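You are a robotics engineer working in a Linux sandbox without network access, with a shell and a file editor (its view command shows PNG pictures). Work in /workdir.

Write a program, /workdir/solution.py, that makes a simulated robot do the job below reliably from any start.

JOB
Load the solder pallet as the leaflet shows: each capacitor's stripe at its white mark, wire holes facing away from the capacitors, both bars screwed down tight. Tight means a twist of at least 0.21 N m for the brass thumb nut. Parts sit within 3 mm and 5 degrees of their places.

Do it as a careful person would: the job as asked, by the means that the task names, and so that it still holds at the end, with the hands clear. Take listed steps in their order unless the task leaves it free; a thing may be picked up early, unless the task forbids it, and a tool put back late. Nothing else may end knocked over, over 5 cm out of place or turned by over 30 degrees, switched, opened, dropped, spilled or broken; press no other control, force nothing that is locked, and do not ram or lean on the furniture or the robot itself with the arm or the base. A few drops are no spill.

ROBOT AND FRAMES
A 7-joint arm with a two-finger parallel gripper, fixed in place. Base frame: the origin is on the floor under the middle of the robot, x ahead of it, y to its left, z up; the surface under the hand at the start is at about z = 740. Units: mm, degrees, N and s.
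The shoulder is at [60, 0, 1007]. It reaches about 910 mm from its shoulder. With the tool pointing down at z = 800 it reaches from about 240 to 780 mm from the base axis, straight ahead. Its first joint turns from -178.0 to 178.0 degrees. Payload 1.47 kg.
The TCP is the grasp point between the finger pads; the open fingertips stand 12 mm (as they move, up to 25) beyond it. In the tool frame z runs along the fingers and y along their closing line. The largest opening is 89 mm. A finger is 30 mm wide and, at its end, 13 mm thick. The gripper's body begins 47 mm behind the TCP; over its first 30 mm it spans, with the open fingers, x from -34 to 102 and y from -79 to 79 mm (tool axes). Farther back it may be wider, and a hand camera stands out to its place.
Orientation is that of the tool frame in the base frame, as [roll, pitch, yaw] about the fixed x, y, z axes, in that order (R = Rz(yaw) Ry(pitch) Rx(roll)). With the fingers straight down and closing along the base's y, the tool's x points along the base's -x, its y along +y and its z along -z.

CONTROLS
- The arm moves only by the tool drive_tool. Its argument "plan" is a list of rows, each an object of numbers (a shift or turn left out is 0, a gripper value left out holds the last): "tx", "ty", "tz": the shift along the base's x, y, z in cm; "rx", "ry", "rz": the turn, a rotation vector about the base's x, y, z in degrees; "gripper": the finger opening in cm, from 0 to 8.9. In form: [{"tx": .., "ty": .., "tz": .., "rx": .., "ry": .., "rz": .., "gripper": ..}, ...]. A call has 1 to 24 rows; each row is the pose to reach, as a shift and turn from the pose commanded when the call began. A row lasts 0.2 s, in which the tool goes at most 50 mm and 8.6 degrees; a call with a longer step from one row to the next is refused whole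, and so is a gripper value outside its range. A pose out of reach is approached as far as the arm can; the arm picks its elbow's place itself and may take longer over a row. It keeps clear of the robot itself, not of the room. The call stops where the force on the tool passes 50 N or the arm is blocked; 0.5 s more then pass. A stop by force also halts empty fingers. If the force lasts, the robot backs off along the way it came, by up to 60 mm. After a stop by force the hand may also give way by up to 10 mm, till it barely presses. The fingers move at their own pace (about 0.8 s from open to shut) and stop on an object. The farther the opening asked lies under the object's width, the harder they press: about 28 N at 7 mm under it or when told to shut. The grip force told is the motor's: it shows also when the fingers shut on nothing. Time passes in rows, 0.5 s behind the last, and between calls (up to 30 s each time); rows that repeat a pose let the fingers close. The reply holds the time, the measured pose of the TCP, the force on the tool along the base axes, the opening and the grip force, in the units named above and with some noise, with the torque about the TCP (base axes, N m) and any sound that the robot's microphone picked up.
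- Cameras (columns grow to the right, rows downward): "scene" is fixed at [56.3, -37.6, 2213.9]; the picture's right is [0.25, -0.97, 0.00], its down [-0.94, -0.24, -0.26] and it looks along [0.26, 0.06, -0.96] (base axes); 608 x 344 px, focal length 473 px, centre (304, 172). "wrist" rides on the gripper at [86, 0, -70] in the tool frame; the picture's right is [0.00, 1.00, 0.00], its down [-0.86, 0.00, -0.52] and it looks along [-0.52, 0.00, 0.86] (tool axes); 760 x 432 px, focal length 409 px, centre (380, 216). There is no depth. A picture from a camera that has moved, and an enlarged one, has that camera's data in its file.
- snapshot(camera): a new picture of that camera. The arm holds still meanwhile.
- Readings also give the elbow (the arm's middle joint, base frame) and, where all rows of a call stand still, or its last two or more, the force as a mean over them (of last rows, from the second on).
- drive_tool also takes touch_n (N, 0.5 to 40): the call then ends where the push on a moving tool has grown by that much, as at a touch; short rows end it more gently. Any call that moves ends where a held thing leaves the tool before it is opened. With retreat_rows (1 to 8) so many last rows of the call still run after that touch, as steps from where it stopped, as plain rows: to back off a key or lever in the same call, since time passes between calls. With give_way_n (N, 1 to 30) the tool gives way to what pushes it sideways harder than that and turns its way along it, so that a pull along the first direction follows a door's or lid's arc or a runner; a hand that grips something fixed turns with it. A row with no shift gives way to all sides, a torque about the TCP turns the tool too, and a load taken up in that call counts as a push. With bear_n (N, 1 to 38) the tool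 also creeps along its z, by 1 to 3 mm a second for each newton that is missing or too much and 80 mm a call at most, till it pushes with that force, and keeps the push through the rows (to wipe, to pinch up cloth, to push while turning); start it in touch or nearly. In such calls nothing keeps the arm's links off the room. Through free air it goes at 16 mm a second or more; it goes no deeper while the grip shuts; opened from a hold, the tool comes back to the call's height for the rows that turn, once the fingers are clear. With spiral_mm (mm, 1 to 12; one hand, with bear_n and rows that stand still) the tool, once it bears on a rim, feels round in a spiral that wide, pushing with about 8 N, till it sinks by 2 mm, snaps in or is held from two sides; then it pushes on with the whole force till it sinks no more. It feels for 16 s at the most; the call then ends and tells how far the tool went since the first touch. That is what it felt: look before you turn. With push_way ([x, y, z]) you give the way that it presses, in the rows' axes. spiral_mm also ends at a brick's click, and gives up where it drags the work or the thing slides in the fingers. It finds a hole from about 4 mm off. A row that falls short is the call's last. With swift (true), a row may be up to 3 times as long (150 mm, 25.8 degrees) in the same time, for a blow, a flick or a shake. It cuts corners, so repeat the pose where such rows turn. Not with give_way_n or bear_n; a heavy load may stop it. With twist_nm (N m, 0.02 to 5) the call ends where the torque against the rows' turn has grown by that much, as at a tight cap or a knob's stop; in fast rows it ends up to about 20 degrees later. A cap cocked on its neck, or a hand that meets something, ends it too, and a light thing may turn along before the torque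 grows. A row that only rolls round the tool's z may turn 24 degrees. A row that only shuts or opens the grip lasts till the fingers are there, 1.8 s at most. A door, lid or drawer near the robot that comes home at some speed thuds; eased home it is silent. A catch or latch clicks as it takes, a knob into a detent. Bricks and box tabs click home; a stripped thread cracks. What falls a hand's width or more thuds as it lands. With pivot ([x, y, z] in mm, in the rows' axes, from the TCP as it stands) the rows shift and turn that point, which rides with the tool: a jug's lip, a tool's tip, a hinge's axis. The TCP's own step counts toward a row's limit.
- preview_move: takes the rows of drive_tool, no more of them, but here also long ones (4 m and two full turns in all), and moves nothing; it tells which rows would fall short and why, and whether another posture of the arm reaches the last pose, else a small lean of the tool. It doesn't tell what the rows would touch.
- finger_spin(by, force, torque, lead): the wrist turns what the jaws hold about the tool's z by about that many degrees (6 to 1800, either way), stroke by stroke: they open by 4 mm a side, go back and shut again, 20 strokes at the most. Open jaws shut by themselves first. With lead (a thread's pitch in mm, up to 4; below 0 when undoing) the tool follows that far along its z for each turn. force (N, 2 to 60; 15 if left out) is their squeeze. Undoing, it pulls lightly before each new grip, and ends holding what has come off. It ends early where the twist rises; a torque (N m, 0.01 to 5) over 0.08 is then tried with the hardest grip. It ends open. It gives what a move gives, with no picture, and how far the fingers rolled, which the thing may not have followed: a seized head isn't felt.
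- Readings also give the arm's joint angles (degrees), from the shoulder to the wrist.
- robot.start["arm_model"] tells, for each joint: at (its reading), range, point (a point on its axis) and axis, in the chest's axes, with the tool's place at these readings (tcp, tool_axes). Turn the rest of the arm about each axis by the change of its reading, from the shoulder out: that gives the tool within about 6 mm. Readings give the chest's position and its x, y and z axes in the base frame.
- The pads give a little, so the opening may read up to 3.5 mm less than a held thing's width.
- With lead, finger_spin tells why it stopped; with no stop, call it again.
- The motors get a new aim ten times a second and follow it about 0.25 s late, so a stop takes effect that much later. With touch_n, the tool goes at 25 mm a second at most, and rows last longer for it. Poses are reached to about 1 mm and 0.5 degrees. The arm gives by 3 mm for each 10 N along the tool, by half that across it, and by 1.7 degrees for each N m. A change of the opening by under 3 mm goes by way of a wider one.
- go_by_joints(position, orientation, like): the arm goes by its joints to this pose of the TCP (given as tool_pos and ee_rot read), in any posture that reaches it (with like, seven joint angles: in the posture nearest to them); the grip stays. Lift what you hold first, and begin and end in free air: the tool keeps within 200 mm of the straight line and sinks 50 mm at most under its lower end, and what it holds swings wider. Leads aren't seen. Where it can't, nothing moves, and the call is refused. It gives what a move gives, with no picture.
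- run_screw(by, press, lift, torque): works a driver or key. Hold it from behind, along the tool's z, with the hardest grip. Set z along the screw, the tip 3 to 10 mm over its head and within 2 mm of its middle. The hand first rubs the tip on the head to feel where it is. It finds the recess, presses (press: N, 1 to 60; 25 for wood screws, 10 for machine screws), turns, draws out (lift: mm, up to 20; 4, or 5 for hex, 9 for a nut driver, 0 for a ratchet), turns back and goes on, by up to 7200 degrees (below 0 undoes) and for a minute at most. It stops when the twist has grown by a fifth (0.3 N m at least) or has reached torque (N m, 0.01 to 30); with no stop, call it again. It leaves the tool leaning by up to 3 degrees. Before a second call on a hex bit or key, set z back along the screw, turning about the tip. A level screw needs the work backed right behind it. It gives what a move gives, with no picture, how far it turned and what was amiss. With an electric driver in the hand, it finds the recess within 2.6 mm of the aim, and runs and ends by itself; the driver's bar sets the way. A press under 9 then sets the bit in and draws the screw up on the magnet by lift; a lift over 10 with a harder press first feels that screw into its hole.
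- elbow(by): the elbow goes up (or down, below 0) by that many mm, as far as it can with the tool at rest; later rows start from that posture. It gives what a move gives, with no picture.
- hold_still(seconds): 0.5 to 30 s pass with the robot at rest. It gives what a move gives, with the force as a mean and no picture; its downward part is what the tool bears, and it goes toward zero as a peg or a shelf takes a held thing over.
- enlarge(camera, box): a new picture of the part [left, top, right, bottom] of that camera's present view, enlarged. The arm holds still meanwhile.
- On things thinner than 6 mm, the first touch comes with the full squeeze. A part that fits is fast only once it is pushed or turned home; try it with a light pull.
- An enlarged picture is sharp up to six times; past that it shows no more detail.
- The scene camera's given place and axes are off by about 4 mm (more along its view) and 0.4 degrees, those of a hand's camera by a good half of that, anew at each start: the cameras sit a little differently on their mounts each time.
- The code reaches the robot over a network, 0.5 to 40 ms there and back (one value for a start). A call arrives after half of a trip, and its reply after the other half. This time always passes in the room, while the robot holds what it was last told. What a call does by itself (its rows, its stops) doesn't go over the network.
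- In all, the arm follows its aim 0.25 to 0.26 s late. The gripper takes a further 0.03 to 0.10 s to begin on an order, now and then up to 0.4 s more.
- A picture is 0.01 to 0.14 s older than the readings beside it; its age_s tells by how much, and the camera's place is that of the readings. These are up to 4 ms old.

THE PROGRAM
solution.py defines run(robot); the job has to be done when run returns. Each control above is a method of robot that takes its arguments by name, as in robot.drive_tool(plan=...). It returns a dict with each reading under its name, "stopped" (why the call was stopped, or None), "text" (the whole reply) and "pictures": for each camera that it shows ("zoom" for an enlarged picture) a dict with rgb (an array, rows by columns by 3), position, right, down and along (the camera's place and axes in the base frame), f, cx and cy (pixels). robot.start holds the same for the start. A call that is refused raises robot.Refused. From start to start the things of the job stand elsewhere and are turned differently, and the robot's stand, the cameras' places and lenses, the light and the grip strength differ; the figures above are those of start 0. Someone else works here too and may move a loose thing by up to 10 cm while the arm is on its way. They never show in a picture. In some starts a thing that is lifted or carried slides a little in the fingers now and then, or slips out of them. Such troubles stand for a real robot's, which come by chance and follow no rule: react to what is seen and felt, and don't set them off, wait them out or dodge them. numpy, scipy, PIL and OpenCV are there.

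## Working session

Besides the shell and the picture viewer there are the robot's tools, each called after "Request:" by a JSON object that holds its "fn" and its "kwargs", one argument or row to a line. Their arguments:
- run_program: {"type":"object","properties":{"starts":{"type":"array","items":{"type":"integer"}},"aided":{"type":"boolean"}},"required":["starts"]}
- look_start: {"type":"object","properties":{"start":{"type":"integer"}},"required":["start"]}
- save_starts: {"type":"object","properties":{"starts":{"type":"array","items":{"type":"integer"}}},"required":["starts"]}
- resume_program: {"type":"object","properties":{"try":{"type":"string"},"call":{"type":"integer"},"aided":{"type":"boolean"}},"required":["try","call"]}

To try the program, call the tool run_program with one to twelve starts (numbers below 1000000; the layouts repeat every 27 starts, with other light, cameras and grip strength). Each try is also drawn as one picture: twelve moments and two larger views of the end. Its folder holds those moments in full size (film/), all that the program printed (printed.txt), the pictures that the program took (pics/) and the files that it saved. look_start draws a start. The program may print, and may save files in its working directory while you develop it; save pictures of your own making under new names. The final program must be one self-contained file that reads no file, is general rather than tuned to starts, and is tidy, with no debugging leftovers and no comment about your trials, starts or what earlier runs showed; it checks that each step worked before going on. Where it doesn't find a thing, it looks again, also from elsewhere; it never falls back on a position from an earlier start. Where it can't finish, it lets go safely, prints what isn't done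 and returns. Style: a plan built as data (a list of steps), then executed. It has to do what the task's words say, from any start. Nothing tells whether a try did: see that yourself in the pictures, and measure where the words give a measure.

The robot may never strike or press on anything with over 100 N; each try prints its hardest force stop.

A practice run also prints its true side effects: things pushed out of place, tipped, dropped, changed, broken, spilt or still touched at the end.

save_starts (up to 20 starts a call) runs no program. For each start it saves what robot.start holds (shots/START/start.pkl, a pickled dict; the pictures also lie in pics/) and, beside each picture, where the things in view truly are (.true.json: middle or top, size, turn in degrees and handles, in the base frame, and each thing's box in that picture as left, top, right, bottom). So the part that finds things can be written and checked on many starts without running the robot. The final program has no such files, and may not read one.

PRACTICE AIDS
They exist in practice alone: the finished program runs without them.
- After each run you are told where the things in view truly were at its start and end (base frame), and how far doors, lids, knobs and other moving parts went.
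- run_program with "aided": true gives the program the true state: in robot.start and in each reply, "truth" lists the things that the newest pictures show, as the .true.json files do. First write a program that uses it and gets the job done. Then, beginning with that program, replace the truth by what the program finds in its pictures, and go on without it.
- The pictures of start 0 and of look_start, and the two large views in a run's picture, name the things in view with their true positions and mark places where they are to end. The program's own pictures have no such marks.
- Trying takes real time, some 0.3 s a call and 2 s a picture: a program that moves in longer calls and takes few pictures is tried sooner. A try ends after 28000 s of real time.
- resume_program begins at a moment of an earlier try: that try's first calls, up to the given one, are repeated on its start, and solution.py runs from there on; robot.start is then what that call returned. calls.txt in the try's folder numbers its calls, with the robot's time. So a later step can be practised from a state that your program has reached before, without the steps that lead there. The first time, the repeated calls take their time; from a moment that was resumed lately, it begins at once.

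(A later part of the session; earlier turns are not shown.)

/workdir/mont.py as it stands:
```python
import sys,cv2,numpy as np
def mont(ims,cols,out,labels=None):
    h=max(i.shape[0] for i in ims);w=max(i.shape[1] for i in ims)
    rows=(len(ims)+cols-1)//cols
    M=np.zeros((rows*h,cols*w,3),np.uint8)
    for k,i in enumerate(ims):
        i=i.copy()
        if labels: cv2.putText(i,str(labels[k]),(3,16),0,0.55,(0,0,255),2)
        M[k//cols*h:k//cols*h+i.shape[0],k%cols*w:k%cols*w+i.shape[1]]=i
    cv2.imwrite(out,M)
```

Request:
{"fn": "run_program", "kwargs": {
  "starts": [0],
  "aided": true
}}

```text
start 0: the program ran to its end; ended at 26 s after 41 calls; force stops 0; side effects: none; picture: runs/006_start0/film.png
truly, at the start (base frame, mm): small circuit board middle [371.0, -371.0, 753.0], turned -74.0 degrees; small circuit board middle [401.0, -216.0, 753.0], turned -98.0 degrees; small circuit board middle [497.0, -423.0, 753.0], turned -99.0 degrees; small circuit board middle [511.0, -223.0, 753.0], turned 86.0 degrees; blue power relay middle [669.0, 437.0, 755.0], turned 100.0 degrees; blue power relay middle [405.0, 469.0, 755.0], turned -66.0 degrees; black power relay middle [319.0, 387.0, 755.0], turned -26.0 degrees; black power relay middle [451.0, 306.0, 767.0], turned 33.0 degrees; capacitor middle [597.0, 303.0, 767.0], turned -70.0 degrees; capacitor middle [577.0, 220.0, 767.0], turned -147.0 degrees; capacitor middle [518.0, 290.0, 767.0], turned 82.0 degrees; capacitor middle [368.0, 243.0, 767.0], turned -49.0 degrees; terminal block middle [478.0, 471.0, 750.0], turned -164.0 degrees; terminal block middle [642.0, -7.0, 750.0], turned 77.0 degrees; terminal block middle [660.0, 41.0, 750.0], turned -140.0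 degrees; terminal block middle [544.0, 473.0, 750.0], turned -173.0 degrees
truly, at the end (base frame, mm): small circuit board middle [371.0, -371.0, 753.0], turned -74.0 degrees; small circuit board middle [401.0, -216.0, 753.0], turned -98.0 degrees; small circuit board middle [497.0, -423.0, 753.0], turned -99.0 degrees; small circuit board middle [511.0, -223.0, 753.0], turned 86.0 degrees; blue power relay middle [669.0, 437.0, 755.0], turned 100.0 degrees; blue power relay middle [405.0, 469.0, 755.0], turned -66.0 degrees; black power relay middle [319.0, 387.0, 755.0], turned -26.0 degrees; black power relay middle [451.0, 306.0, 767.0], turned 33.0 degrees; capacitor middle [597.0, 303.0, 767.0], turned -70.0 degrees; capacitor middle [577.0, 220.0, 767.0], turned -147.0 degrees; capacitor middle [518.0, 290.0, 767.0], turned 82.0 degrees; capacitor middle [368.0, 243.0, 767.0], turned -49.0 degrees; terminal block middle [478.0, 471.0, 750.0], turned -164.0 degrees; terminal block middle [642.0, -7.0, 750.0], turned 77.0 degrees; terminal block middle [660.0, 41.0, 750.0], turned -140.0 degrees; terminal block middle [544.0, 473.0, 750.0], turned -173.0 degrees
```

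```bash
cd /workdir && python3 -c "
from mont import *
import glob
fs=sorted(glob.glob('runs/006_start0/pics/*.png'))[3:];print([f[-14:] for f in fs])
L=[f.split('/')[-1][:3] for f in fs]
im=[cv2.imread(f)[::-1,::-1] for f in fs]
mont(im[:4],2,'view/a.png',L[:4])
mont(im[5:11],2,'view/b.png',L[5:11])
mont(im[11:19],2,'view/c.png',L[11:19])
mont(im[19:],2,'view/d.png',L[19:])
"; grep -c STOP runs/006_start0/printed.txt
```

```text
['s/003_zoom.png', 's/004_zoom.png', 's/005_zoom.png', 's/006_zoom.png', 's/007_zoom.png', '/011_wrist.png', 's/012_zoom.png', '/014_wrist.png', 's/015_zoom.png', '/017_wrist.png', 's/018_zoom.png', '/021_wrist.png', '/023_wrist.png', 's/024_zoom.png', '/026_wrist.png', 's/027_zoom.png', '/029_wrist.png', 's/030_zoom.png', '/033_wrist.png', '/035_wrist.png', 's/036_zoom.png', '/038_wrist.png', 's/039_zoom.png', '/042_wrist.png', 's/043_zoom.png', 's/044_zoom.png', 's/045_zoom.png']
0
```

View /workdir/view/a.png

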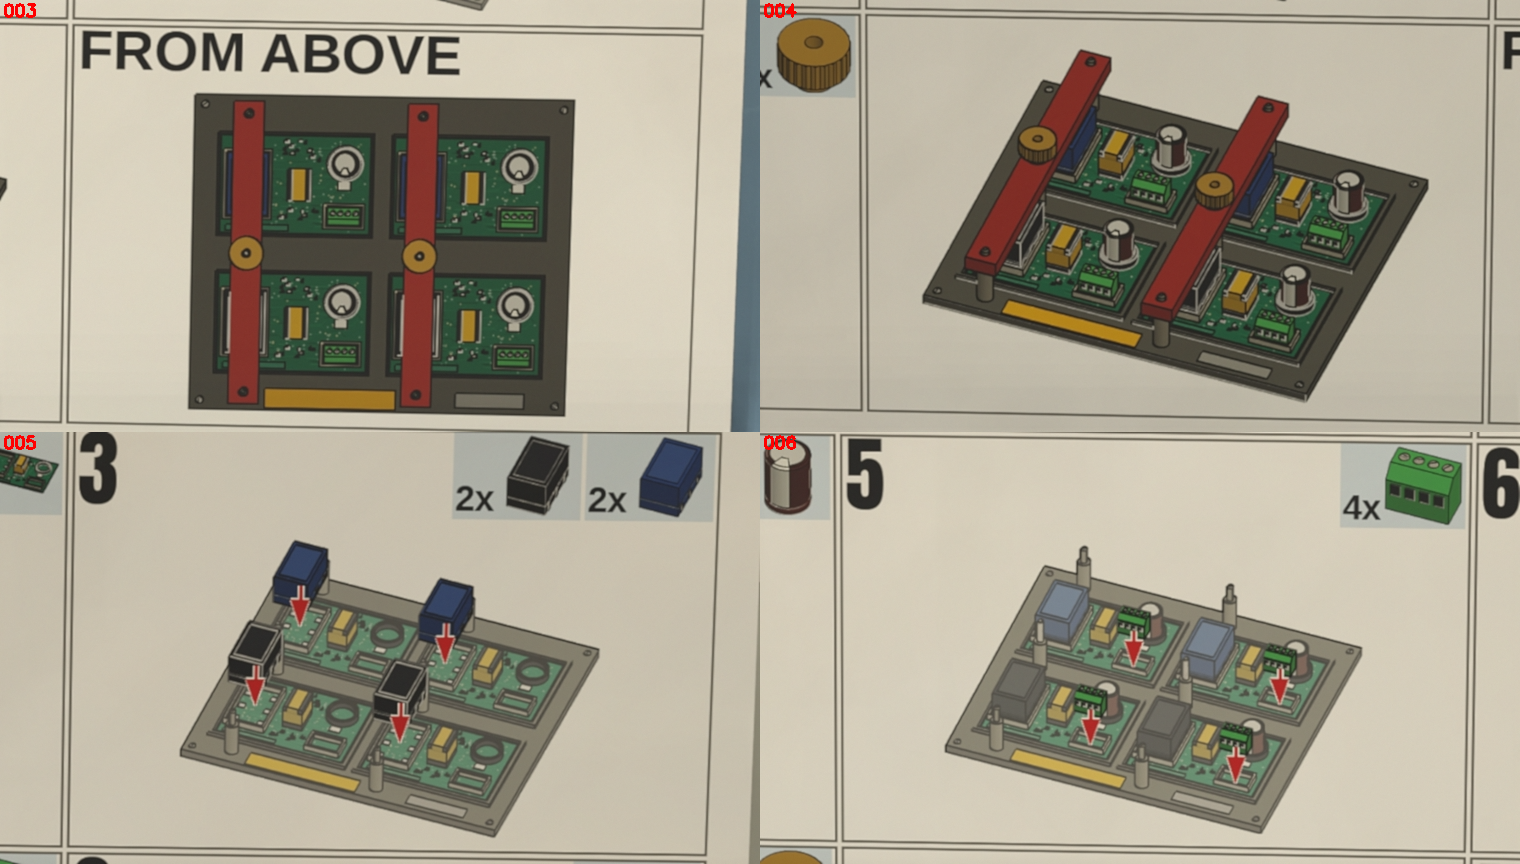

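View /workdir/view/b.png

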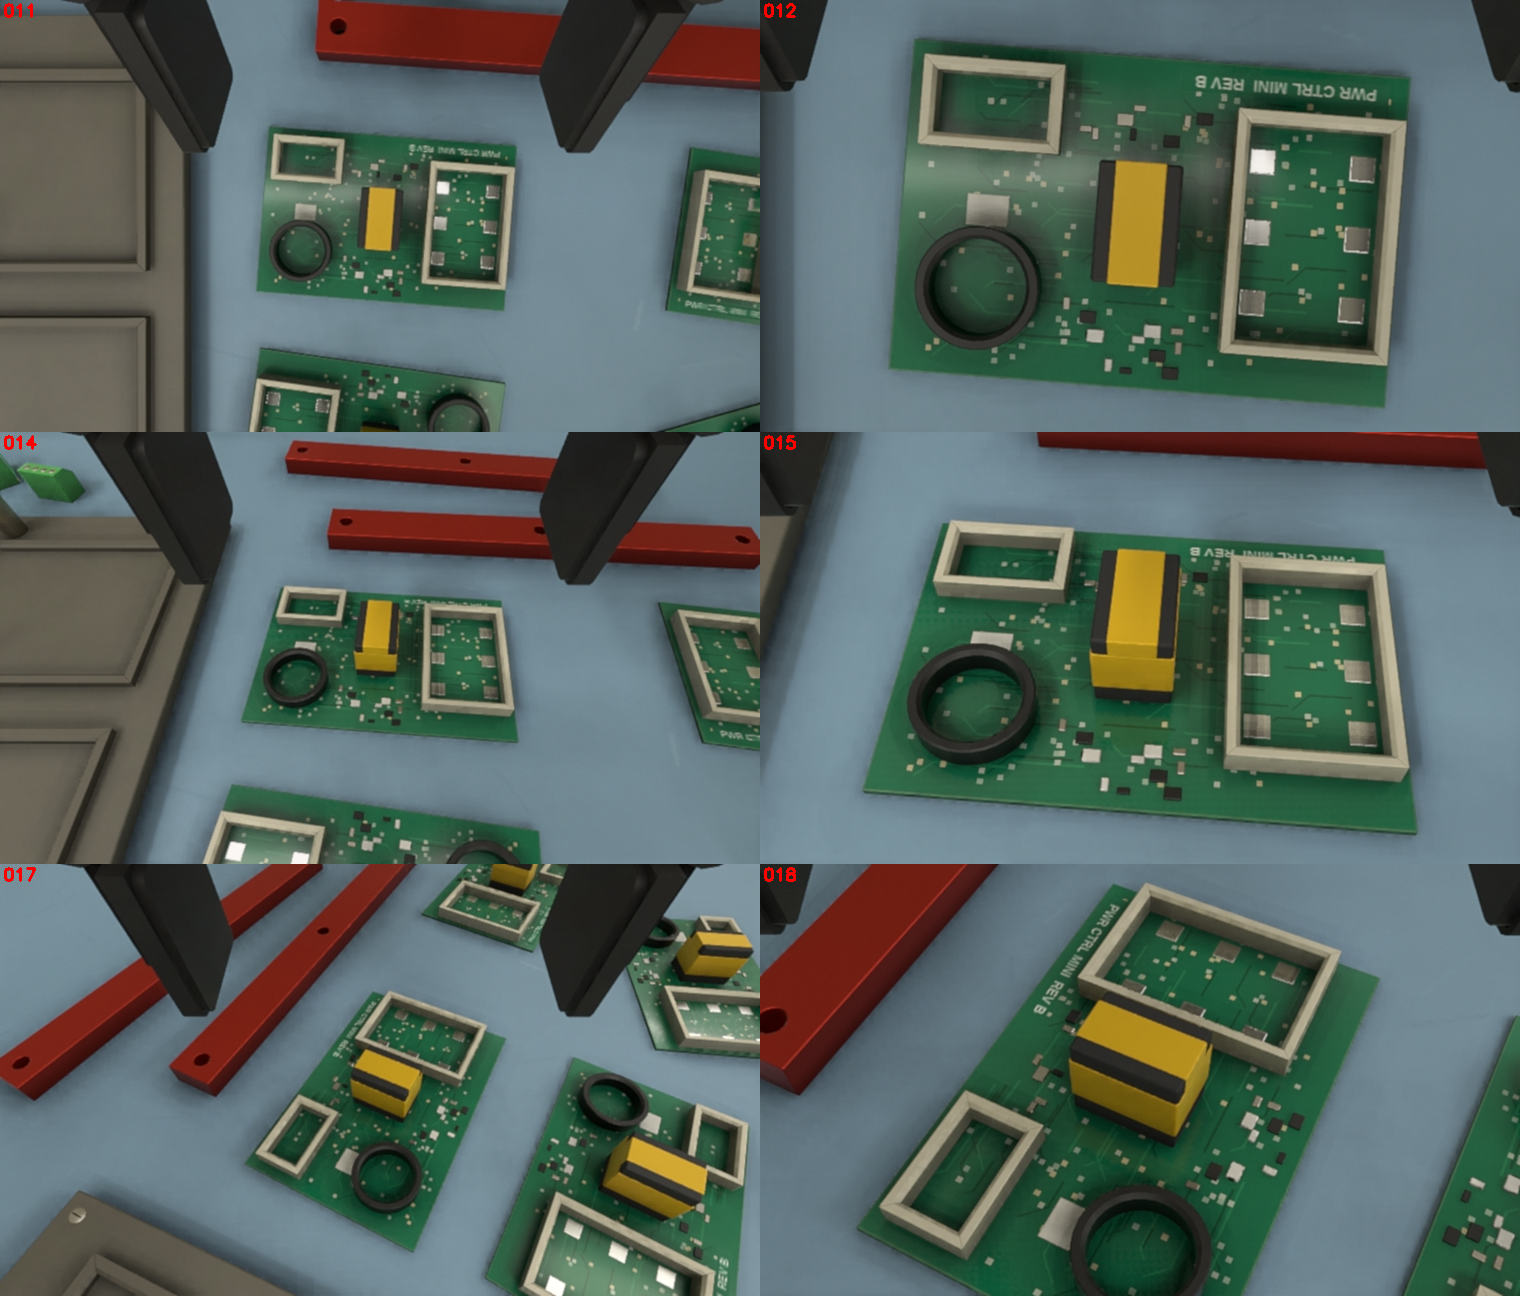

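View /workdir/view/c.png

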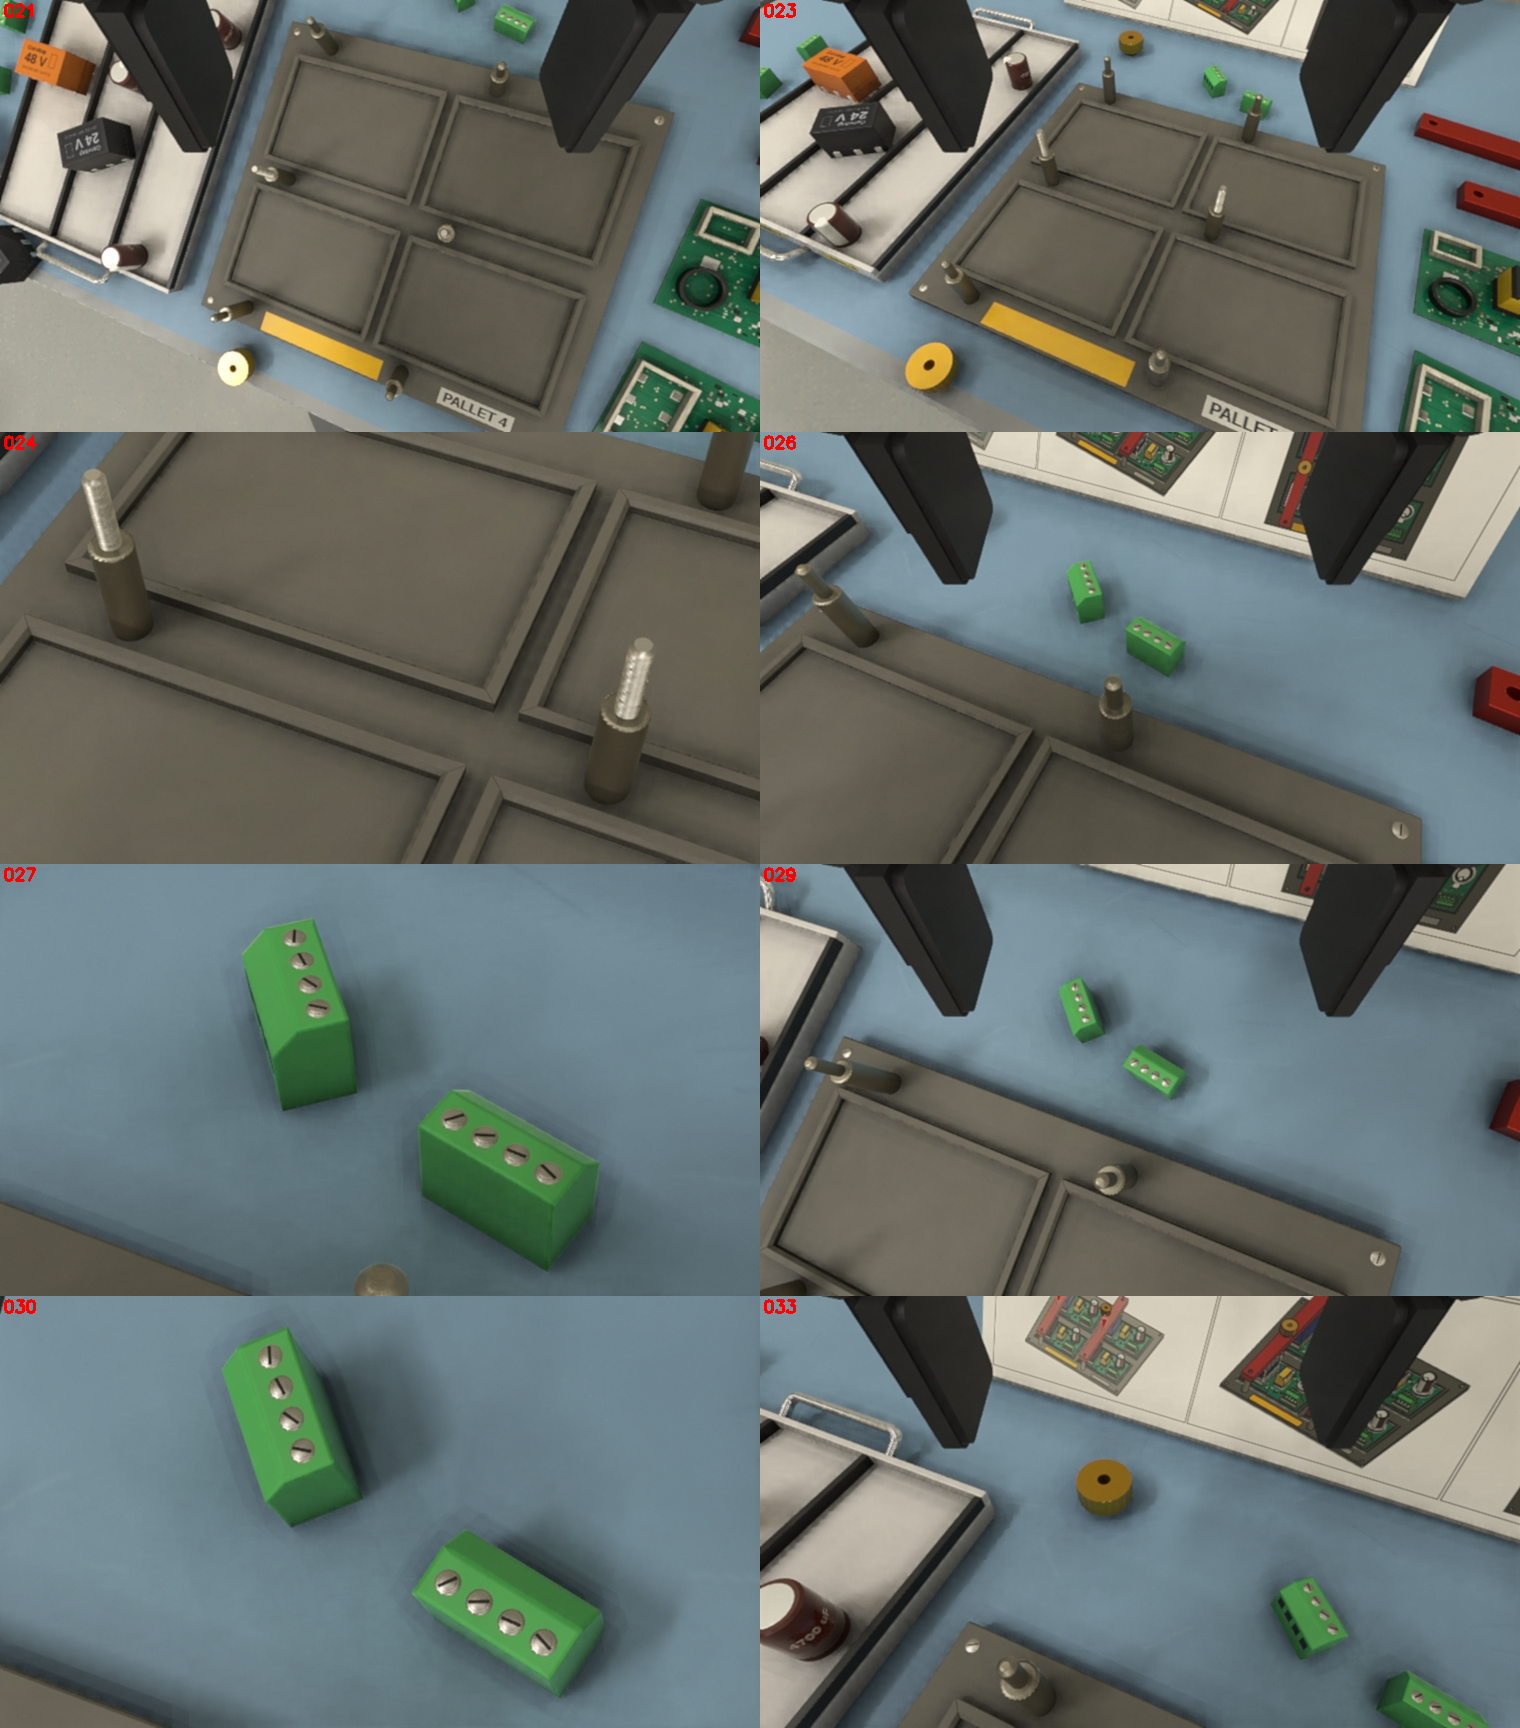

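View /workdir/view/d.png

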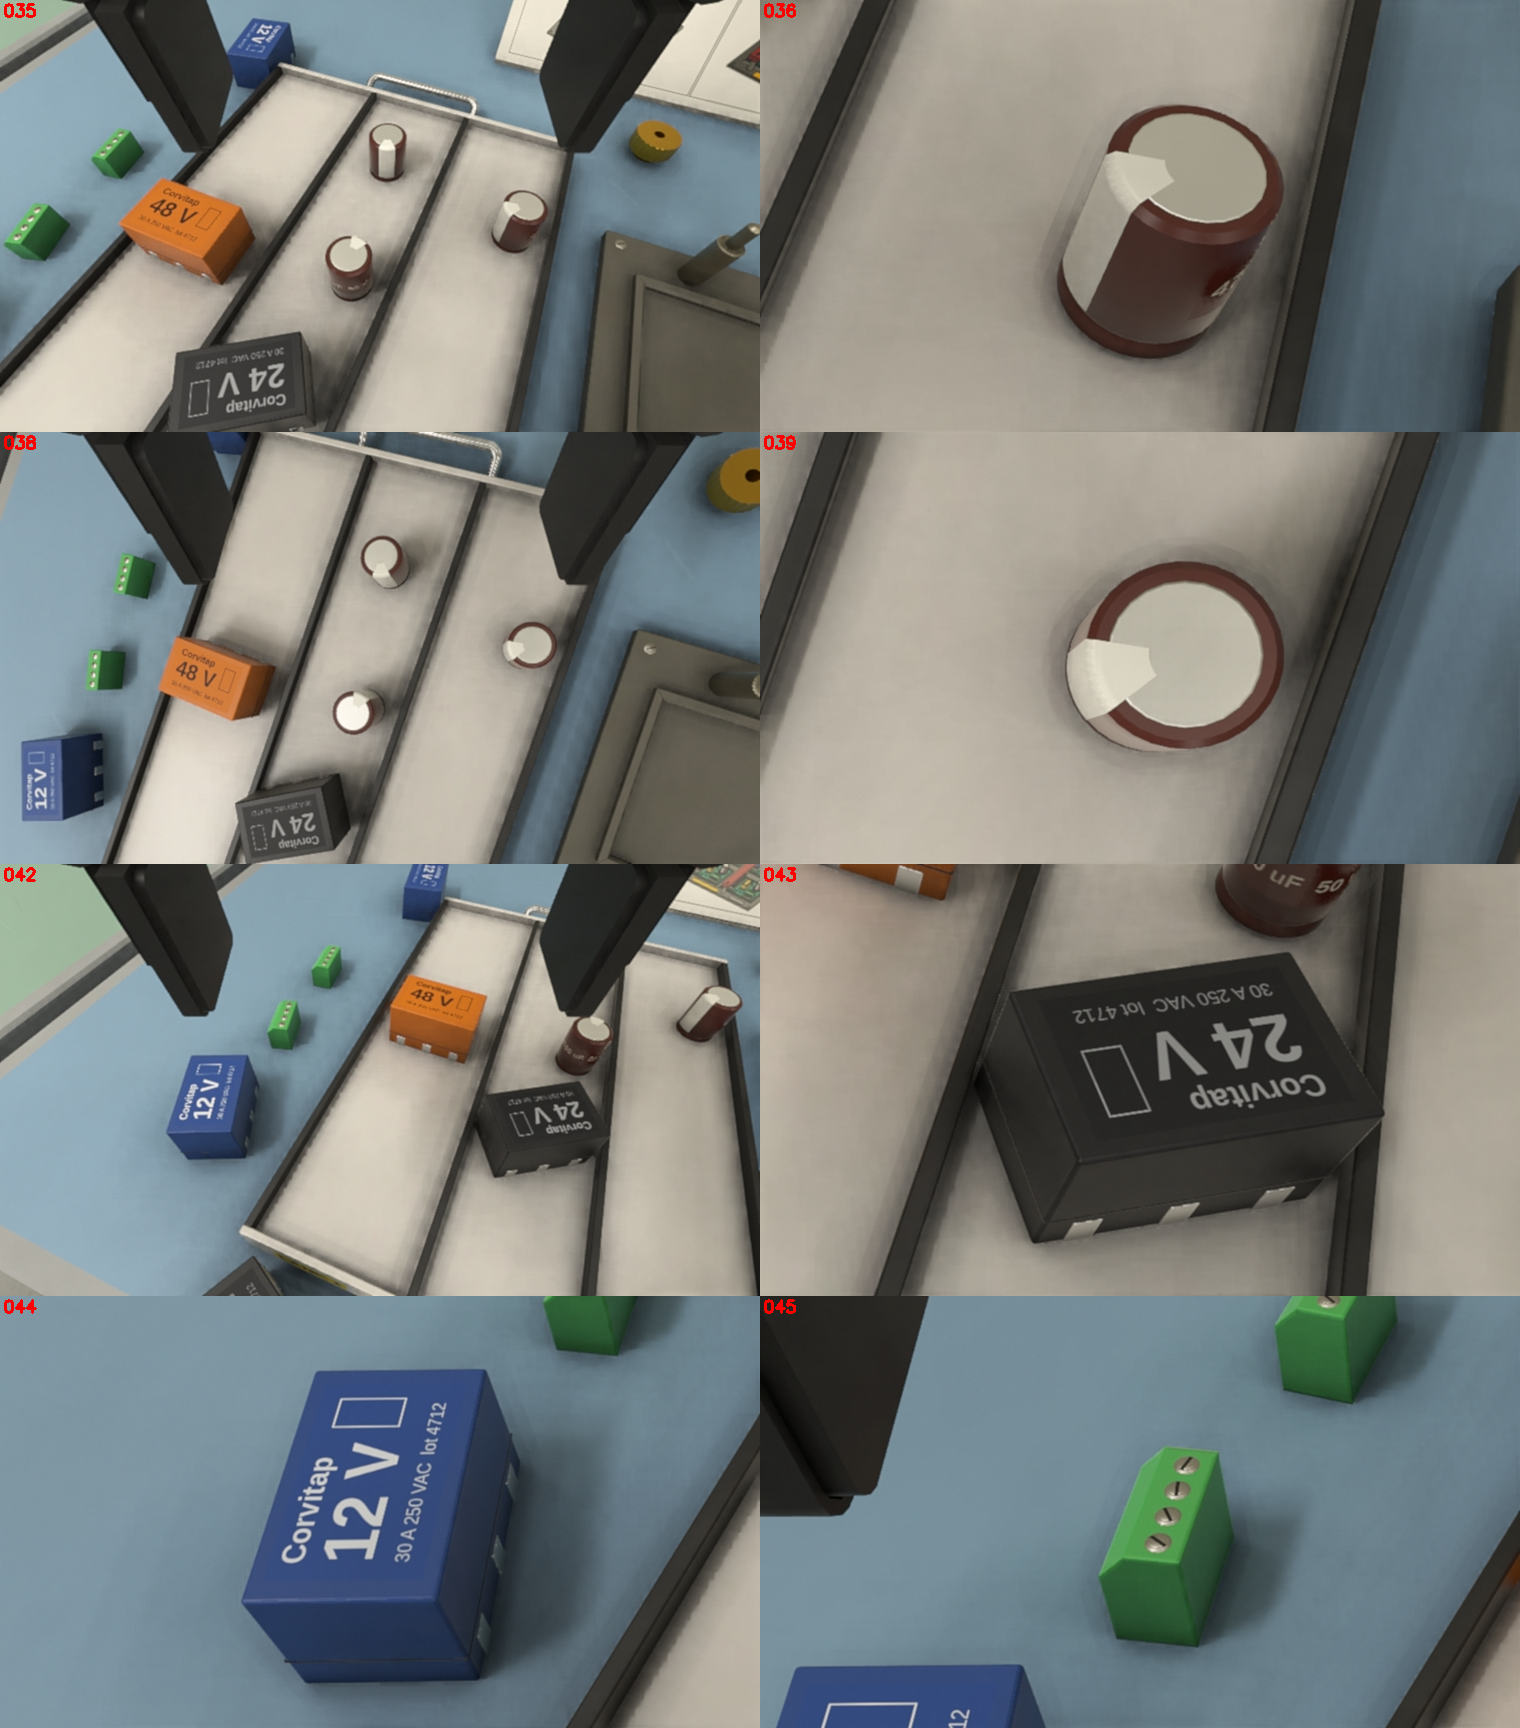

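```bash
cd /workdir
cat > base.py <<'E'
import numpy as np, cv2, pickle, time
from scipy.spatial.transform import Rotation as Rot
def pose(r): return np.array(r['tool_pos'],float), Rot.from_euler('xyz',r['ee_rot'],degrees=True)
def Rz(a): return Rot.from_euler('z',a,degrees=True)
def Ry(a): return Rot.from_euler('y',a,degrees=True)
def Rx(a): return Rot.from_euler('x',a,degrees=True)
def wrap(a): return (a+180)%360-180
def tool(h,t=0): return Rz(h)*Ry(t)*Rx(180)
def az(p): return np.degrees(np.arctan2(p[1],p[0]-60))
def head(R):
    y=R.apply([0,1,0]); return np.degrees(np.arctan2(y[0],-y[1]))
class A:
    def __init__(s,robot): s.robot=robot; s.r=robot.start
    def go(s,p,R=None,g=None,step=45,hold=2,v=False,**kw):
        p0,R0=pose(s.r); p=np.array(p,float)
        R=R0 if R is None else R
        h0=head(R0); q=s.r['joint angles'][6]; h0+=360*round((az(p0)-q-h0)/360)
        h1=az(p)+wrap(head(R)-az(p))
        if abs(h1-h0)>340: h1=h0+wrap(h1-h0)
        L0=Rz(-h0)*R0; L1=Rz(-h1)*R; rv=(L1*L0.inv()).as_rotvec()
        n=int(max(1,np.ceil(np.linalg.norm(p-p0)/step),np.ceil(np.hypot(h1-h0,np.degrees(np.linalg.norm(rv)))/7.5)))
        P=[(p0+(p-p0)*f,Rz(h0+(h1-h0)*f)*Rot.from_rotvec(rv*f)*L0) for f in [k/n for k in range(1,n+1)]+[1]*hold]
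        pb,Rb=p0,R0
        while P:
            c,P=P[:22],P[22:]
            rows=[]
            for pp,RR in c:
                d=(pp-pb)/10; w=(RR*Rb.inv()).as_rotvec(degrees=True)
                row=dict(tx=d[0],ty=d[1],tz=d[2],rx=w[0],ry=w[1],rz=w[2])
                if g is not None: row['gripper']=g/10
                rows.append(row)
            pb,Rb=c[-1]
            s.r=s.robot.drive_tool(plan=rows,**kw)
            if s.r['stopped']: print('STOP',s.r['stopped']); break
        if v: print(s.r['text'])
        p1,R1=pose(s.r); print('go',np.round(p,1),'err',np.round(p1-p,1),np.round((R1*R.inv()).as_rotvec(degrees=True),2),'q',s.r['joint angles'],'gap',s.r['finger_gap'],'F',s.r['force'])
        return s.r
    def snap(s): return s.robot.snapshot(camera='wrist')['pictures']['wrist']
    def zoom(s,pic,P,k,cam='wrist'):
        H,W=pic['rgb'].shape[:2]
        u,v=proj(pic,P); w,h=W/2/k,H/2/k
        u=np.clip(u,w,W-w); v=np.clip(v,h,H-h)
        return s.robot.enlarge(camera=cam,box=[u-w,v-h,u+w,v+h])['pictures']['zoom']
    def look(s,P,dist,h=0,tilt=0,**kw):
        R=tool(h,tilt-31.2)
        al=R.apply([-0.518,0,0.855]); cam=np.array(P)-al*dist
        return s.go(cam-R.apply([86,0,-70]),R,**kw)
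def proj(pic,P):
    d=np.array(P,float)-pic['position']; z=d@pic['along']
    return np.stack([pic['cx']+pic['f']*(d@pic['right'])/z,pic['cy']+pic['f']*(d@pic['down'])/z],-1)
def back(pic,u,v,z):
    d=pic['along']+pic['right']*(u-pic['cx'])/pic['f']+pic['down']*(v-pic['cy'])/pic['f']
    return pic['position']+d*(z-pic['position'][2])/d[2]
E
cat base.py > solution.py; cat >> solution.py <<'E'
def run(robot):
    a=A(robot)
    t=time.time()
    a.go([450,-100,1000],tool(-90))
    for rows in ([dict(tx=45,tz=-20)],[dict(tx=-25,ty=10,tz=-23)],[dict(rz=-120)],[dict(tx=10)]):
        r=robot.preview_move(plan=rows); print({k:v for k,v in r.items()})
    sc=robot.start['pictures']['scene']
    a.go([600,0,1200],tool(0,-88),v=True)
    for g in (89,50,20):
        a.go([600,0,1200],tool(0,-88),g=g,hold=5); a.zoom(sc,[560,0,1200],4,'scene')
    a.go([600,0,1200],Rx(90)*tool(0,-88),hold=5); a.zoom(sc,[540,0,1200],3,'scene')
    a.go([600,-100,1000],tool(0))
    a.go([640,-90,800],tool(-90))
    for g in (89,70,50,35,20,10,0):
        a.go([680,-90,775],tool(-90),g=g,hold=6); a.snap()
        r=a.go([680,-90,745],tool(-90),step=1.5,hold=0,touch_n=3,v=(g==89))
        r=a.r=robot.hold_still(seconds=0.5); print(g,r['tool_pos'],r['force'],r['finger_gap'])
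        a.go([680,-90,775],tool(-90))
    print(r.keys())
    a.go([640,-90,900],tool(-90),g=89)
    print('real',time.time()-t)
E
```

```text
(no output)
```

Request:
{"fn": "run_program", "kwargs": {
  "starts": [0]
}}

```text
start 0: the program ran to its end; ended at 86 s after 55 calls; force stops 0; side effects: none; picture: runs/007_start0/film.png
truly, at the start (base frame, mm): small circuit board middle [371.0, -371.0, 753.0], turned -74.0 degrees; small circuit board middle [401.0, -216.0, 753.0], turned -98.0 degrees; small circuit board middle [497.0, -423.0, 753.0], turned -99.0 degrees; small circuit board middle [511.0, -223.0, 753.0], turned 86.0 degrees; blue power relay middle [669.0, 437.0, 755.0], turned 100.0 degrees; blue power relay middle [405.0, 469.0, 755.0], turned -66.0 degrees; black power relay middle [319.0, 387.0, 755.0], turned -26.0 degrees; black power relay middle [451.0, 306.0, 767.0], turned 33.0 degrees; capacitor middle [597.0, 303.0, 767.0], turned -70.0 degrees; capacitor middle [577.0, 220.0, 767.0], turned -147.0 degrees; capacitor middle [518.0, 290.0, 767.0], turned 82.0 degrees; capacitor middle [368.0, 243.0, 767.0], turned -49.0 degrees; terminal block middle [478.0, 471.0, 750.0], turned -164.0 degrees; terminal block middle [642.0, -7.0, 750.0], turned 77.0 degrees; terminal block middle [660.0, 41.0, 750.0], turned -140.0 degrees; terminal block middle [544.0, 473.0, 750.0], turned -173.0 degrees
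truly, at the end (base frame, mm): small circuit board middle [371.0, -371.0, 753.0], turned -74.0 degrees; small circuit board middle [401.0, -216.0, 753.0], turned -98.0 degrees; small circuit board middle [497.0, -423.0, 753.0], turned -99.0 degrees; small circuit board middle [511.0, -223.0, 753.0], turned 86.0 degrees; blue power relay middle [669.0, 437.0, 755.0], turned 100.0 degrees; blue power relay middle [405.0, 469.0, 755.0], turned -66.0 degrees; black power relay middle [319.0, 387.0, 755.0], turned -26.0 degrees; black power relay middle [451.0, 306.0, 767.0], turned 33.0 degrees; capacitor middle [597.0, 303.0, 767.0], turned -70.0 degrees; capacitor middle [577.0, 220.0, 767.0], turned -147.0 degrees; capacitor middle [518.0, 290.0, 767.0], turned 82.0 degrees; capacitor middle [368.0, 243.0, 767.0], turned -49.0 degrees; terminal block middle [478.0, 471.0, 750.0], turned -164.0 degrees; terminal block middle [642.0, -7.0, 750.0], turned 77.0 degrees; terminal block middle [660.0, 41.0, 750.0], turned -140.0 degrees; terminal block middle [544.0, 473.0, 750.0], turned -173.0 degrees
tool got
go [680. -90. 745.] err [ 0.6  0.1 19.7] [-0.2  0.  -0.1] q [130.7, -66.4, -117.3, 82.9, -61.3, 68.5, 112.4] gap 34.5 F [0.5, 0.5, -0.4]
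35 [680.7, -89.9, 764.7] [0.6, 1.2, 0.0] 34.5
go [680. -90. 775.] err [-0.3  0.6  0.4] [0.1 0.  0.3] q [130.1, -65.5, -116.4, 83.2, -60.5, 69.3, 111.7] gap 34.5 F [0.0, -0.5, 0.9]
go [680. -90. 775.] err [-0.2 -0.4 -0.5] [ 0.1 -0.  -0.2] q [130.2, -65.6, -116.5, 83.1, -60.5, 69.2, 112.1] gap 20.4 F [0.4, -0.3, -0.3]
STOP stopped in row 8: the force on the tool changed by as much as was asked; the commanded pose now lies on the row's line, as far along as the tool got
go [680. -90. 745.] err [ 0.1 -0.2 20.2] [ 0.1 -0.  -0.2] q [130.5, -66.4, -117.1, 82.9, -61.1, 68.5, 112.3] gap 20.4 F [0.2, -0.3, -0.2]
20 [680.0, -90.2, 765.2] [0.1, 0.0, -0.7] 20.4
go [680. -90. 775.] err [-0.4 -0.1  0.3] [0.1 0.  0.3] q [130.1, -65.6, -116.4, 83.1, -60.5, 69.4, 111.6] gap 20.4 F [-0.3, -0.2, -0.3]
go [680. -90. 775.] err [ 0.7 -0.6  0.3] [-0.2 -0.1 -0.3] q [130.4, -65.5, -116.6, 82.9, -60.7, 69.3, 112.3] gap 8.7 F [0.4, 0.2, 0.5]
STOP stopped in row 9: the force on the tool changed by as much as was asked; the commanded pose now lies on the row's line, as far along as the tool got
go [680. -90. 745.] err [ 0.   0.4 20.2] [-0.2 -0.1 -0.3] q [130.6, -66.3, -117.2, 83.1, -61.3, 68.4, 112.6] gap 9.1 F [-0.7, 0.2, 0.8]
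10 [680.1, -89.5, 765.3] [0.8, 0.6, 0.0] 8.8
go [680. -90. 775.] err [ 0.9 -0.3 -0.2] [-0.2 -0.1  0.2] q [130.4, -65.6, -116.6, 82.9, -60.7, 69.3, 111.8] gap 8.8 F [-1.2, 0.1, -0.1]
go [680. -90. 775.] err [-0.5  0.1 -0.4] [0.3 0.  0.2] q [130.1, -65.7, -116.4, 83.1, -60.4, 69.3, 111.6] gap 0.0 F [-0.1, 0.4, -0.1]
STOP stopped in row 9: the force on the tool changed by as much as was asked; the commanded pose now lies on the row's line, as far along as the tool got
go [680. -90. 745.] err [ 0.  -0.1 19.2] [0.3 0.  0.2] q [130.4, -66.6, -117.1, 82.9, -61.1, 68.5, 111.8] gap 0.0 F [0.0, -0.6, 0.0]
0 [679.0, -90.5, 764.6] [-0.2, 0.2, -0.1] 0.0
go [680. -90. 775.] err [-0.2 -0.1  0. ] [-0.2 -0.1 -0.3] q [130.3, -65.4, -116.6, 83.2, -60.6, 69.2, 112.4] gap 0.0 F [-0.2, 0.5, 0.0]
dict_keys(['stopped', 'text', 'clock', 'tool_pos', 'ee_rot', 'force', 'mean force', 'torque', 'finger_gap', 'grasp_force', 'joint angles', 'elbow', 'chest position', 'chest axes', 'pictures'])
go [640. -90. 900.] err [-0.5 -0.7 -2.1] [0.2 0.4 0.1] q [120.4, -52.9, -105.8, 90.0, -51.4, 77.8, 110.5] gap 88.9 F [-0.4, 0.1, -0.6]
real 34.18179106712341
```

```bash
cd /workdir && grep -v "^STOP" runs/007_start0/printed.txt | head -60 | cut -c1-420; python3 -c "
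from mont import *
import glob
fs=sorted(glob.glob('runs/007_start0/pics/*zoom.png'));print(fs)
mont([cv2.imread(f) for f in fs],2,'view/a.png')
"
```

```text
go [ 450. -100. 1000.] err [ 0.4 -0.2  0.3] [0.1 0.2 0. ] q [-30.4, -14.2, 14.6, 125.8, 3.9, 68.2, 72.2] gap 88.5 F [0.2, -1.0, 0.6]
{'stopped': None, 'text': 'would fall short: row 1 (row 1: the arm is stretched; short by 142.0 mm and 0.0 degrees; no clear posture reaches the last pose from here)', 'would fall short': 'row 1 (row 1: the arm is stretched; short by 142.0 mm and 0.0 degrees; no clear posture reaches the last pose from here)', 'pictures': {}}
{'stopped': None, 'text': "would fall short: row 1 (row 1: the arm would meet the robot's body; short by 76.0 mm and 0.0 degrees; no clear posture reaches the last pose from here; it does with the tool turned by [0.0, 30.0, 0.0] degrees about the base axes)", 'would fall short': "row 1 (row 1: the arm would meet the robot's body; short by 76.0 mm and 0.0 degrees; no clear posture reaches the last pose from here; it d
{'stopped': None, 'text': 'every row is in reach', 'every row is in reach': '', 'pictures': {}}
{'stopped': None, 'text': 'every row is in reach', 'every row is in reach': '', 'pictures': {}}
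clock: 7.8
tool_pos: [598.8, -0.8, 1199.4]
ee_rot: [179.7, -88.0, 0.3]
force: [-0.1, -0.5, 0.2]
mean force: [-0.05, 0.19, 0.31]
torque: [0.02, 0.0, 0.01]
finger_gap: 88.5
grasp_force: 0.1
joint angles: [-82.6, -33.8, 58.7, 141.0, -35.0, -50.3, 54.9]
elbow: [87.4, 145.6, 1265.2]
joints allow a turn about the tool's z of: [170.0, -310.0]
chest position: [-0.0, 0.0, 1007.2]
chest axes: [[1.0, 0.0, 0.0], [0.0, 1.0, 0.0], [0.0, 0.0, 1.0]]
go [ 600.    0. 1200.] err [-1.2 -0.8 -0.6] [-0.01 -0.    0.  ] q [-82.6, -33.8, 58.7, 141.0, -35.0, -50.3, 54.9] gap 88.5 F [-0.1, -0.5, 0.2]
go [ 600.    0. 1200.] err [0.9 0.7 0.4] [-0. -0.  0.] q [-82.6, -33.7, 59.0, 140.7, -34.8, -49.9, 54.9] gap 88.5 F [1.0, -0.2, 0.2]
go [ 600.    0. 1200.] err [-0.3  0.5  0.5] [-0.01 -0.    0.  ] q [-82.4, -33.8, 58.7, 140.8, -34.9, -49.9, 54.9] gap 50.2 F [0.1, 0.4, -0.3]
go [ 600.    0. 1200.] err [ 0.1 -0.5 -0.7] [-0.01 -0.    0.  ] q [-82.7, -33.6, 59.0, 140.9, -34.7, -50.1, 54.7] gap 20.1 F [0.2, 0.2, -0.2]
go [ 600.    0. 1200.] err [-0.2  0.   0.1] [ 0.01 -0.2   0.1 ] q [-54.5, -16.3, 43.0, 144.1, -20.0, -46.8, 115.5] gap 20.1 F [-0.1, 0.4, 0.2]
go [ 600. -100. 1000.] err [0.1 0.5 0.1] [-0.1 -0.1 -0.3] q [110.9, -55.7, -84.8, 89.5, -55.8, 94.5, 23.7] gap 20.1 F [-0.7, -0.1, -0.1]
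go [640. -90. 800.] err [ 0.  -1.1  1.3] [-0.3 -0.1  0.4] q [121.7, -59.7, -112.3, 94.7, -59.5, 68.4, 114.1] gap 20.1 F [-0.1, -0.4, -0.3]
go [680. -90. 775.] err [ 0.9  1.4 -0.8] [ 0.1 -0.1 -0. ] q [130.4, -65.8, -116.4, 82.9, -60.7, 69.3, 112.1] gap 88.4 F [-0.2, 0.3, -0.9]
clock: 41.2
tool_pos: [680.3, -89.5, 752.5]
ee_rot: [-180.0, 0.1, -90.0]
force: [-0.1, 0.2, 0.9]
torque: [-0.02, 0.0, -0.01]
finger_gap: 88.4
grasp_force: 0.1
joint angles: [130.8, -67.5, -117.9, 82.9, -62.0, 67.5, 112.4]
elbow: [276.9, -185.6, 1096.6]
joints allow a turn about the tool's z of: [90.0, -290.0]
chest position: [-0.0, 0.0, 1007.2]
chest axes: [[1.0, 0.0, 0.0], [0.0, 1.0, 0.0], [0.0, 0.0, 1.0]]
stopped in row 17: the force on the tool changed by as much as was asked; the commanded pose now lies on the row's line, as far along as the tool got
go [680. -90. 745.] err [0.3 0.5 7.5] [ 0.1 -0.  -0. ] q [130.8, -67.5, -117.9, 82.9, -62.0, 67.5, 112.4] gap 88.4 F [-0.1, 0.2, 0.9]
89 [680.3, -89.5, 752.5] [0.2, 0.7, 0.1] 88.4
go [680. -90. 775.] err [-0.9 -1.1 -0.7] [ 0.1 -0.1 -0. ] q [129.9, -65.6, -116.4, 83.3, -60.6, 69.2, 111.9] gap 88.4 F [0.4, -0.4, -0.2]
go [680. -90. 775.] err [0.  0.  0.3] [ 0.1 -0.1 -0. ] q [130.1, -65.6, -116.4, 83.1, -60.6, 69.3, 112.0] gap 70.3 F [0.8, 0.7, -0.6]
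go [680. -90. 745.] err [ 0.7  1.3 13.8] [-0.   0.3 -0. ] q [131.1, -67.1, -117.6, 82.4, -61.4, 68.5, 112.2] gap 70.8 F [0.4, 1.0, 0.9]
70 [680.6, -88.8, 758.8] [0.4, 0.7, 1.5] 70.8
go [680. -90. 775.] err [-0.2 -1.1 -0.6] [ 0.1  0.  -0. ] q [130.2, -65.7, -116.5, 82.9, -60.6, 69.4, 111.8] gap 70.4 F [-0.6, 0.4, -0.9]
go [680. -90. 775.] err [-0.5 -0.5  0.4] [-0.3  0.  -0.1] q [130.2, -65.4, -116.5, 83.2, -60.7, 69.4, 112.2] gap 49.4 F [0.5, -0.1, 1.5]
go [680. -90. 745.] err [ 0.3  0.6 17.9] [-0.2  0.  -0.1] q [130.8, -66.5, -117.3, 82.9, -61.5, 68.4, 112.5] gap 49.1 F [1.2, -0.5, 0.5]
50 [680.2, -89.4, 762.9] [1.2, 0.7, 0.6] 49.6
go [680. -90. 775.] err [-0.4 -0.1 -1.2] [ 0.3  0.1 -0.1] q [130.2, -65.8, -116.4, 83.0, -60.5, 69.3, 111.9] gap 49.6 F [0.0, 0.4, 0.1]
go [680. -90. 775.] err [ 0.6 -0.8  0.1] [-0.2  0.  -0.1] q [130.4, -65.6, -116.6, 82.9, -60.7, 69.4, 112.1] gap 34.5 F [-0.1, 0.4, 0.8]
go [680. -90. 745.] err [ 0.6  0.1 19.7] [-0.2  0.  -0.1] q [130.7, -66.4, -117.3, 82.9, -61.3, 68.5, 112.4] gap 34.5 F [0.5, 0.5, -0.4]
35 [680.7, -89.9, 764.7] [0.6, 1.2, 0.0] 34.5
go [680. -90. 775.] err [-0.3  0.6  0.4] [0.1 0.  0.3] q [130.1, -65.5, -116.4, 83.2, -60.5, 69.3, 111.7] gap 34.5 F [0.0, -0.5, 0.9]
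go [680. -90. 775.] err [-0.2 -0.4 -0.5] [ 0.1 -0.  -0.2] q [130.2, -65.6, -116.5, 83.1, -60.5, 69.2, 112.1] gap 20.4 F [0.4, -0.3, -0.3]
go [680. -90. 745.] err [ 0.1 -0.2 20.2] [ 0.1 -0.  -0.2] q [130.5, -66.4, -117.1, 82.9, -61.1, 68.5, 112.3] gap 20.4 F [0.2, -0.3, -0.2]
20 [680.0, -90.2, 765.2] [0.1, 0.0, -0.7] 20.4
go [680. -90. 775.] err [-0.4 -0.1  0.3] [0.1 0.  0.3] q [130.1, -65.6, -116.4, 83.1, -60.5, 69.4, 111.6] gap 20.4 F [-0.3, -0.2, -0.3]
go [680. -90. 775.] err [ 0.7 -0.6  0.3] [-0.2 -0.1 -0.3] q [130.4, -65.5, -116.6, 82.9, -60.7, 69.3, 112.3] gap 8.7 F [0.4, 0.2, 0.5]
go [680. -90. 745.] err [ 0.   0.4 20.2] [-0.2 -0.1 -0.3] q [130.6, -66.3, -117.2, 83.1, -61.3, 68.4, 112.6] gap 9.1 F [-0.7, 0.2, 0.8]
['runs/007_start0/pics/009_zoom.png', 'runs/007_start0/pics/011_zoom.png', 'runs/007_start0/pics/014_zoom.png', 'runs/007_start0/pics/018_zoom.png']
```

View /workdir/view/a.png

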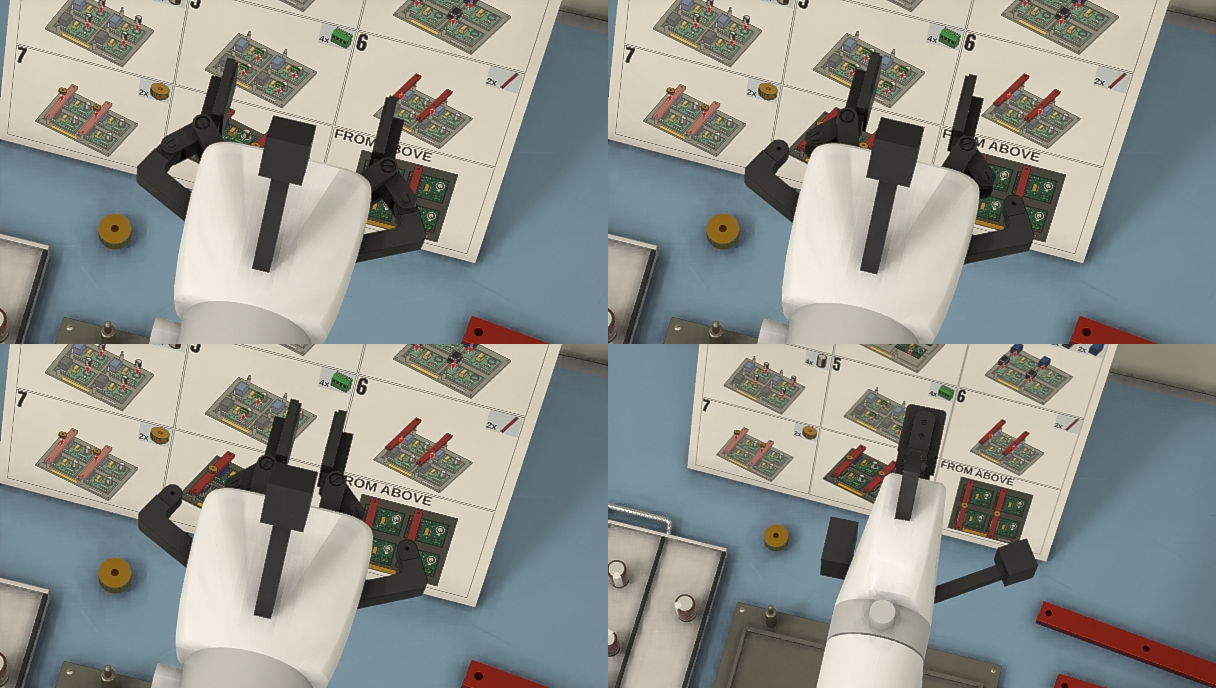

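```bash
cd /workdir
cat base.py > solution.py; cat >> solution.py <<'E'
def run(robot):
    a=A(robot)
    T=np.array([480,0,850.]); R=tool(-90)
    def rep(tag,r):
        p,RR=pose(r); print(tag,np.round(p-T,1),np.round((RR*R.inv()).as_rotvec(degrees=True),2),r['joint angles'],r['clock']); return p,RR
    r=a.go(T,R)
    for i in range(4): r=robot.hold_still(seconds=0.5); rep('hold',r)
    for i in range(3): r=robot.drive_tool(plan=[{}]*2); rep('zero',r)
    for gain in (1,0.5):
      for i in range(6):
        p,RR=pose(r); d=(T-p)*gain/10; w=(R*RR.inv()).as_rotvec(degrees=True)*gain
        r=robot.drive_tool(plan=[dict(tx=d[0],ty=d[1],tz=d[2],rx=w[0],ry=w[1],rz=w[2])]*3); rep('corr%.1f'%gain,r)
    for s in (1,-1):
      for i in range(8): r=robot.drive_tool(plan=[dict(ty=0.03*s)]*2); rep('y%+d'%s,r)
    for s in (-1,1):
      for i in range(6): r=robot.drive_tool(plan=[dict(tz=0.2*s)]*2); rep('z%+d'%s,r)
    a.r=r
    C=[480,10,750]
    for h,t in ((-90,0),(0,0),(90,0),(150,0),(-150,0),(-90,35),(90,35),(0,30)):
        a.look(C,340,h,t,hold=4); a.snap()
    for x in (390,480,570):
        for y in (-70,90):
            a.look([x,y,750],300,-90,0,hold=4); p=a.snap(); a.zoom(p,[x,y,750],2)
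    for h in (-90,90):
      for P in ([370,-20,775],[480,-20,775],[590,-20,775],[480,110,775]):
        a.look(P,230,h,55,hold=4); p=a.snap(); a.zoom(p,P,2.2)
E
```

```text
(no output)
```

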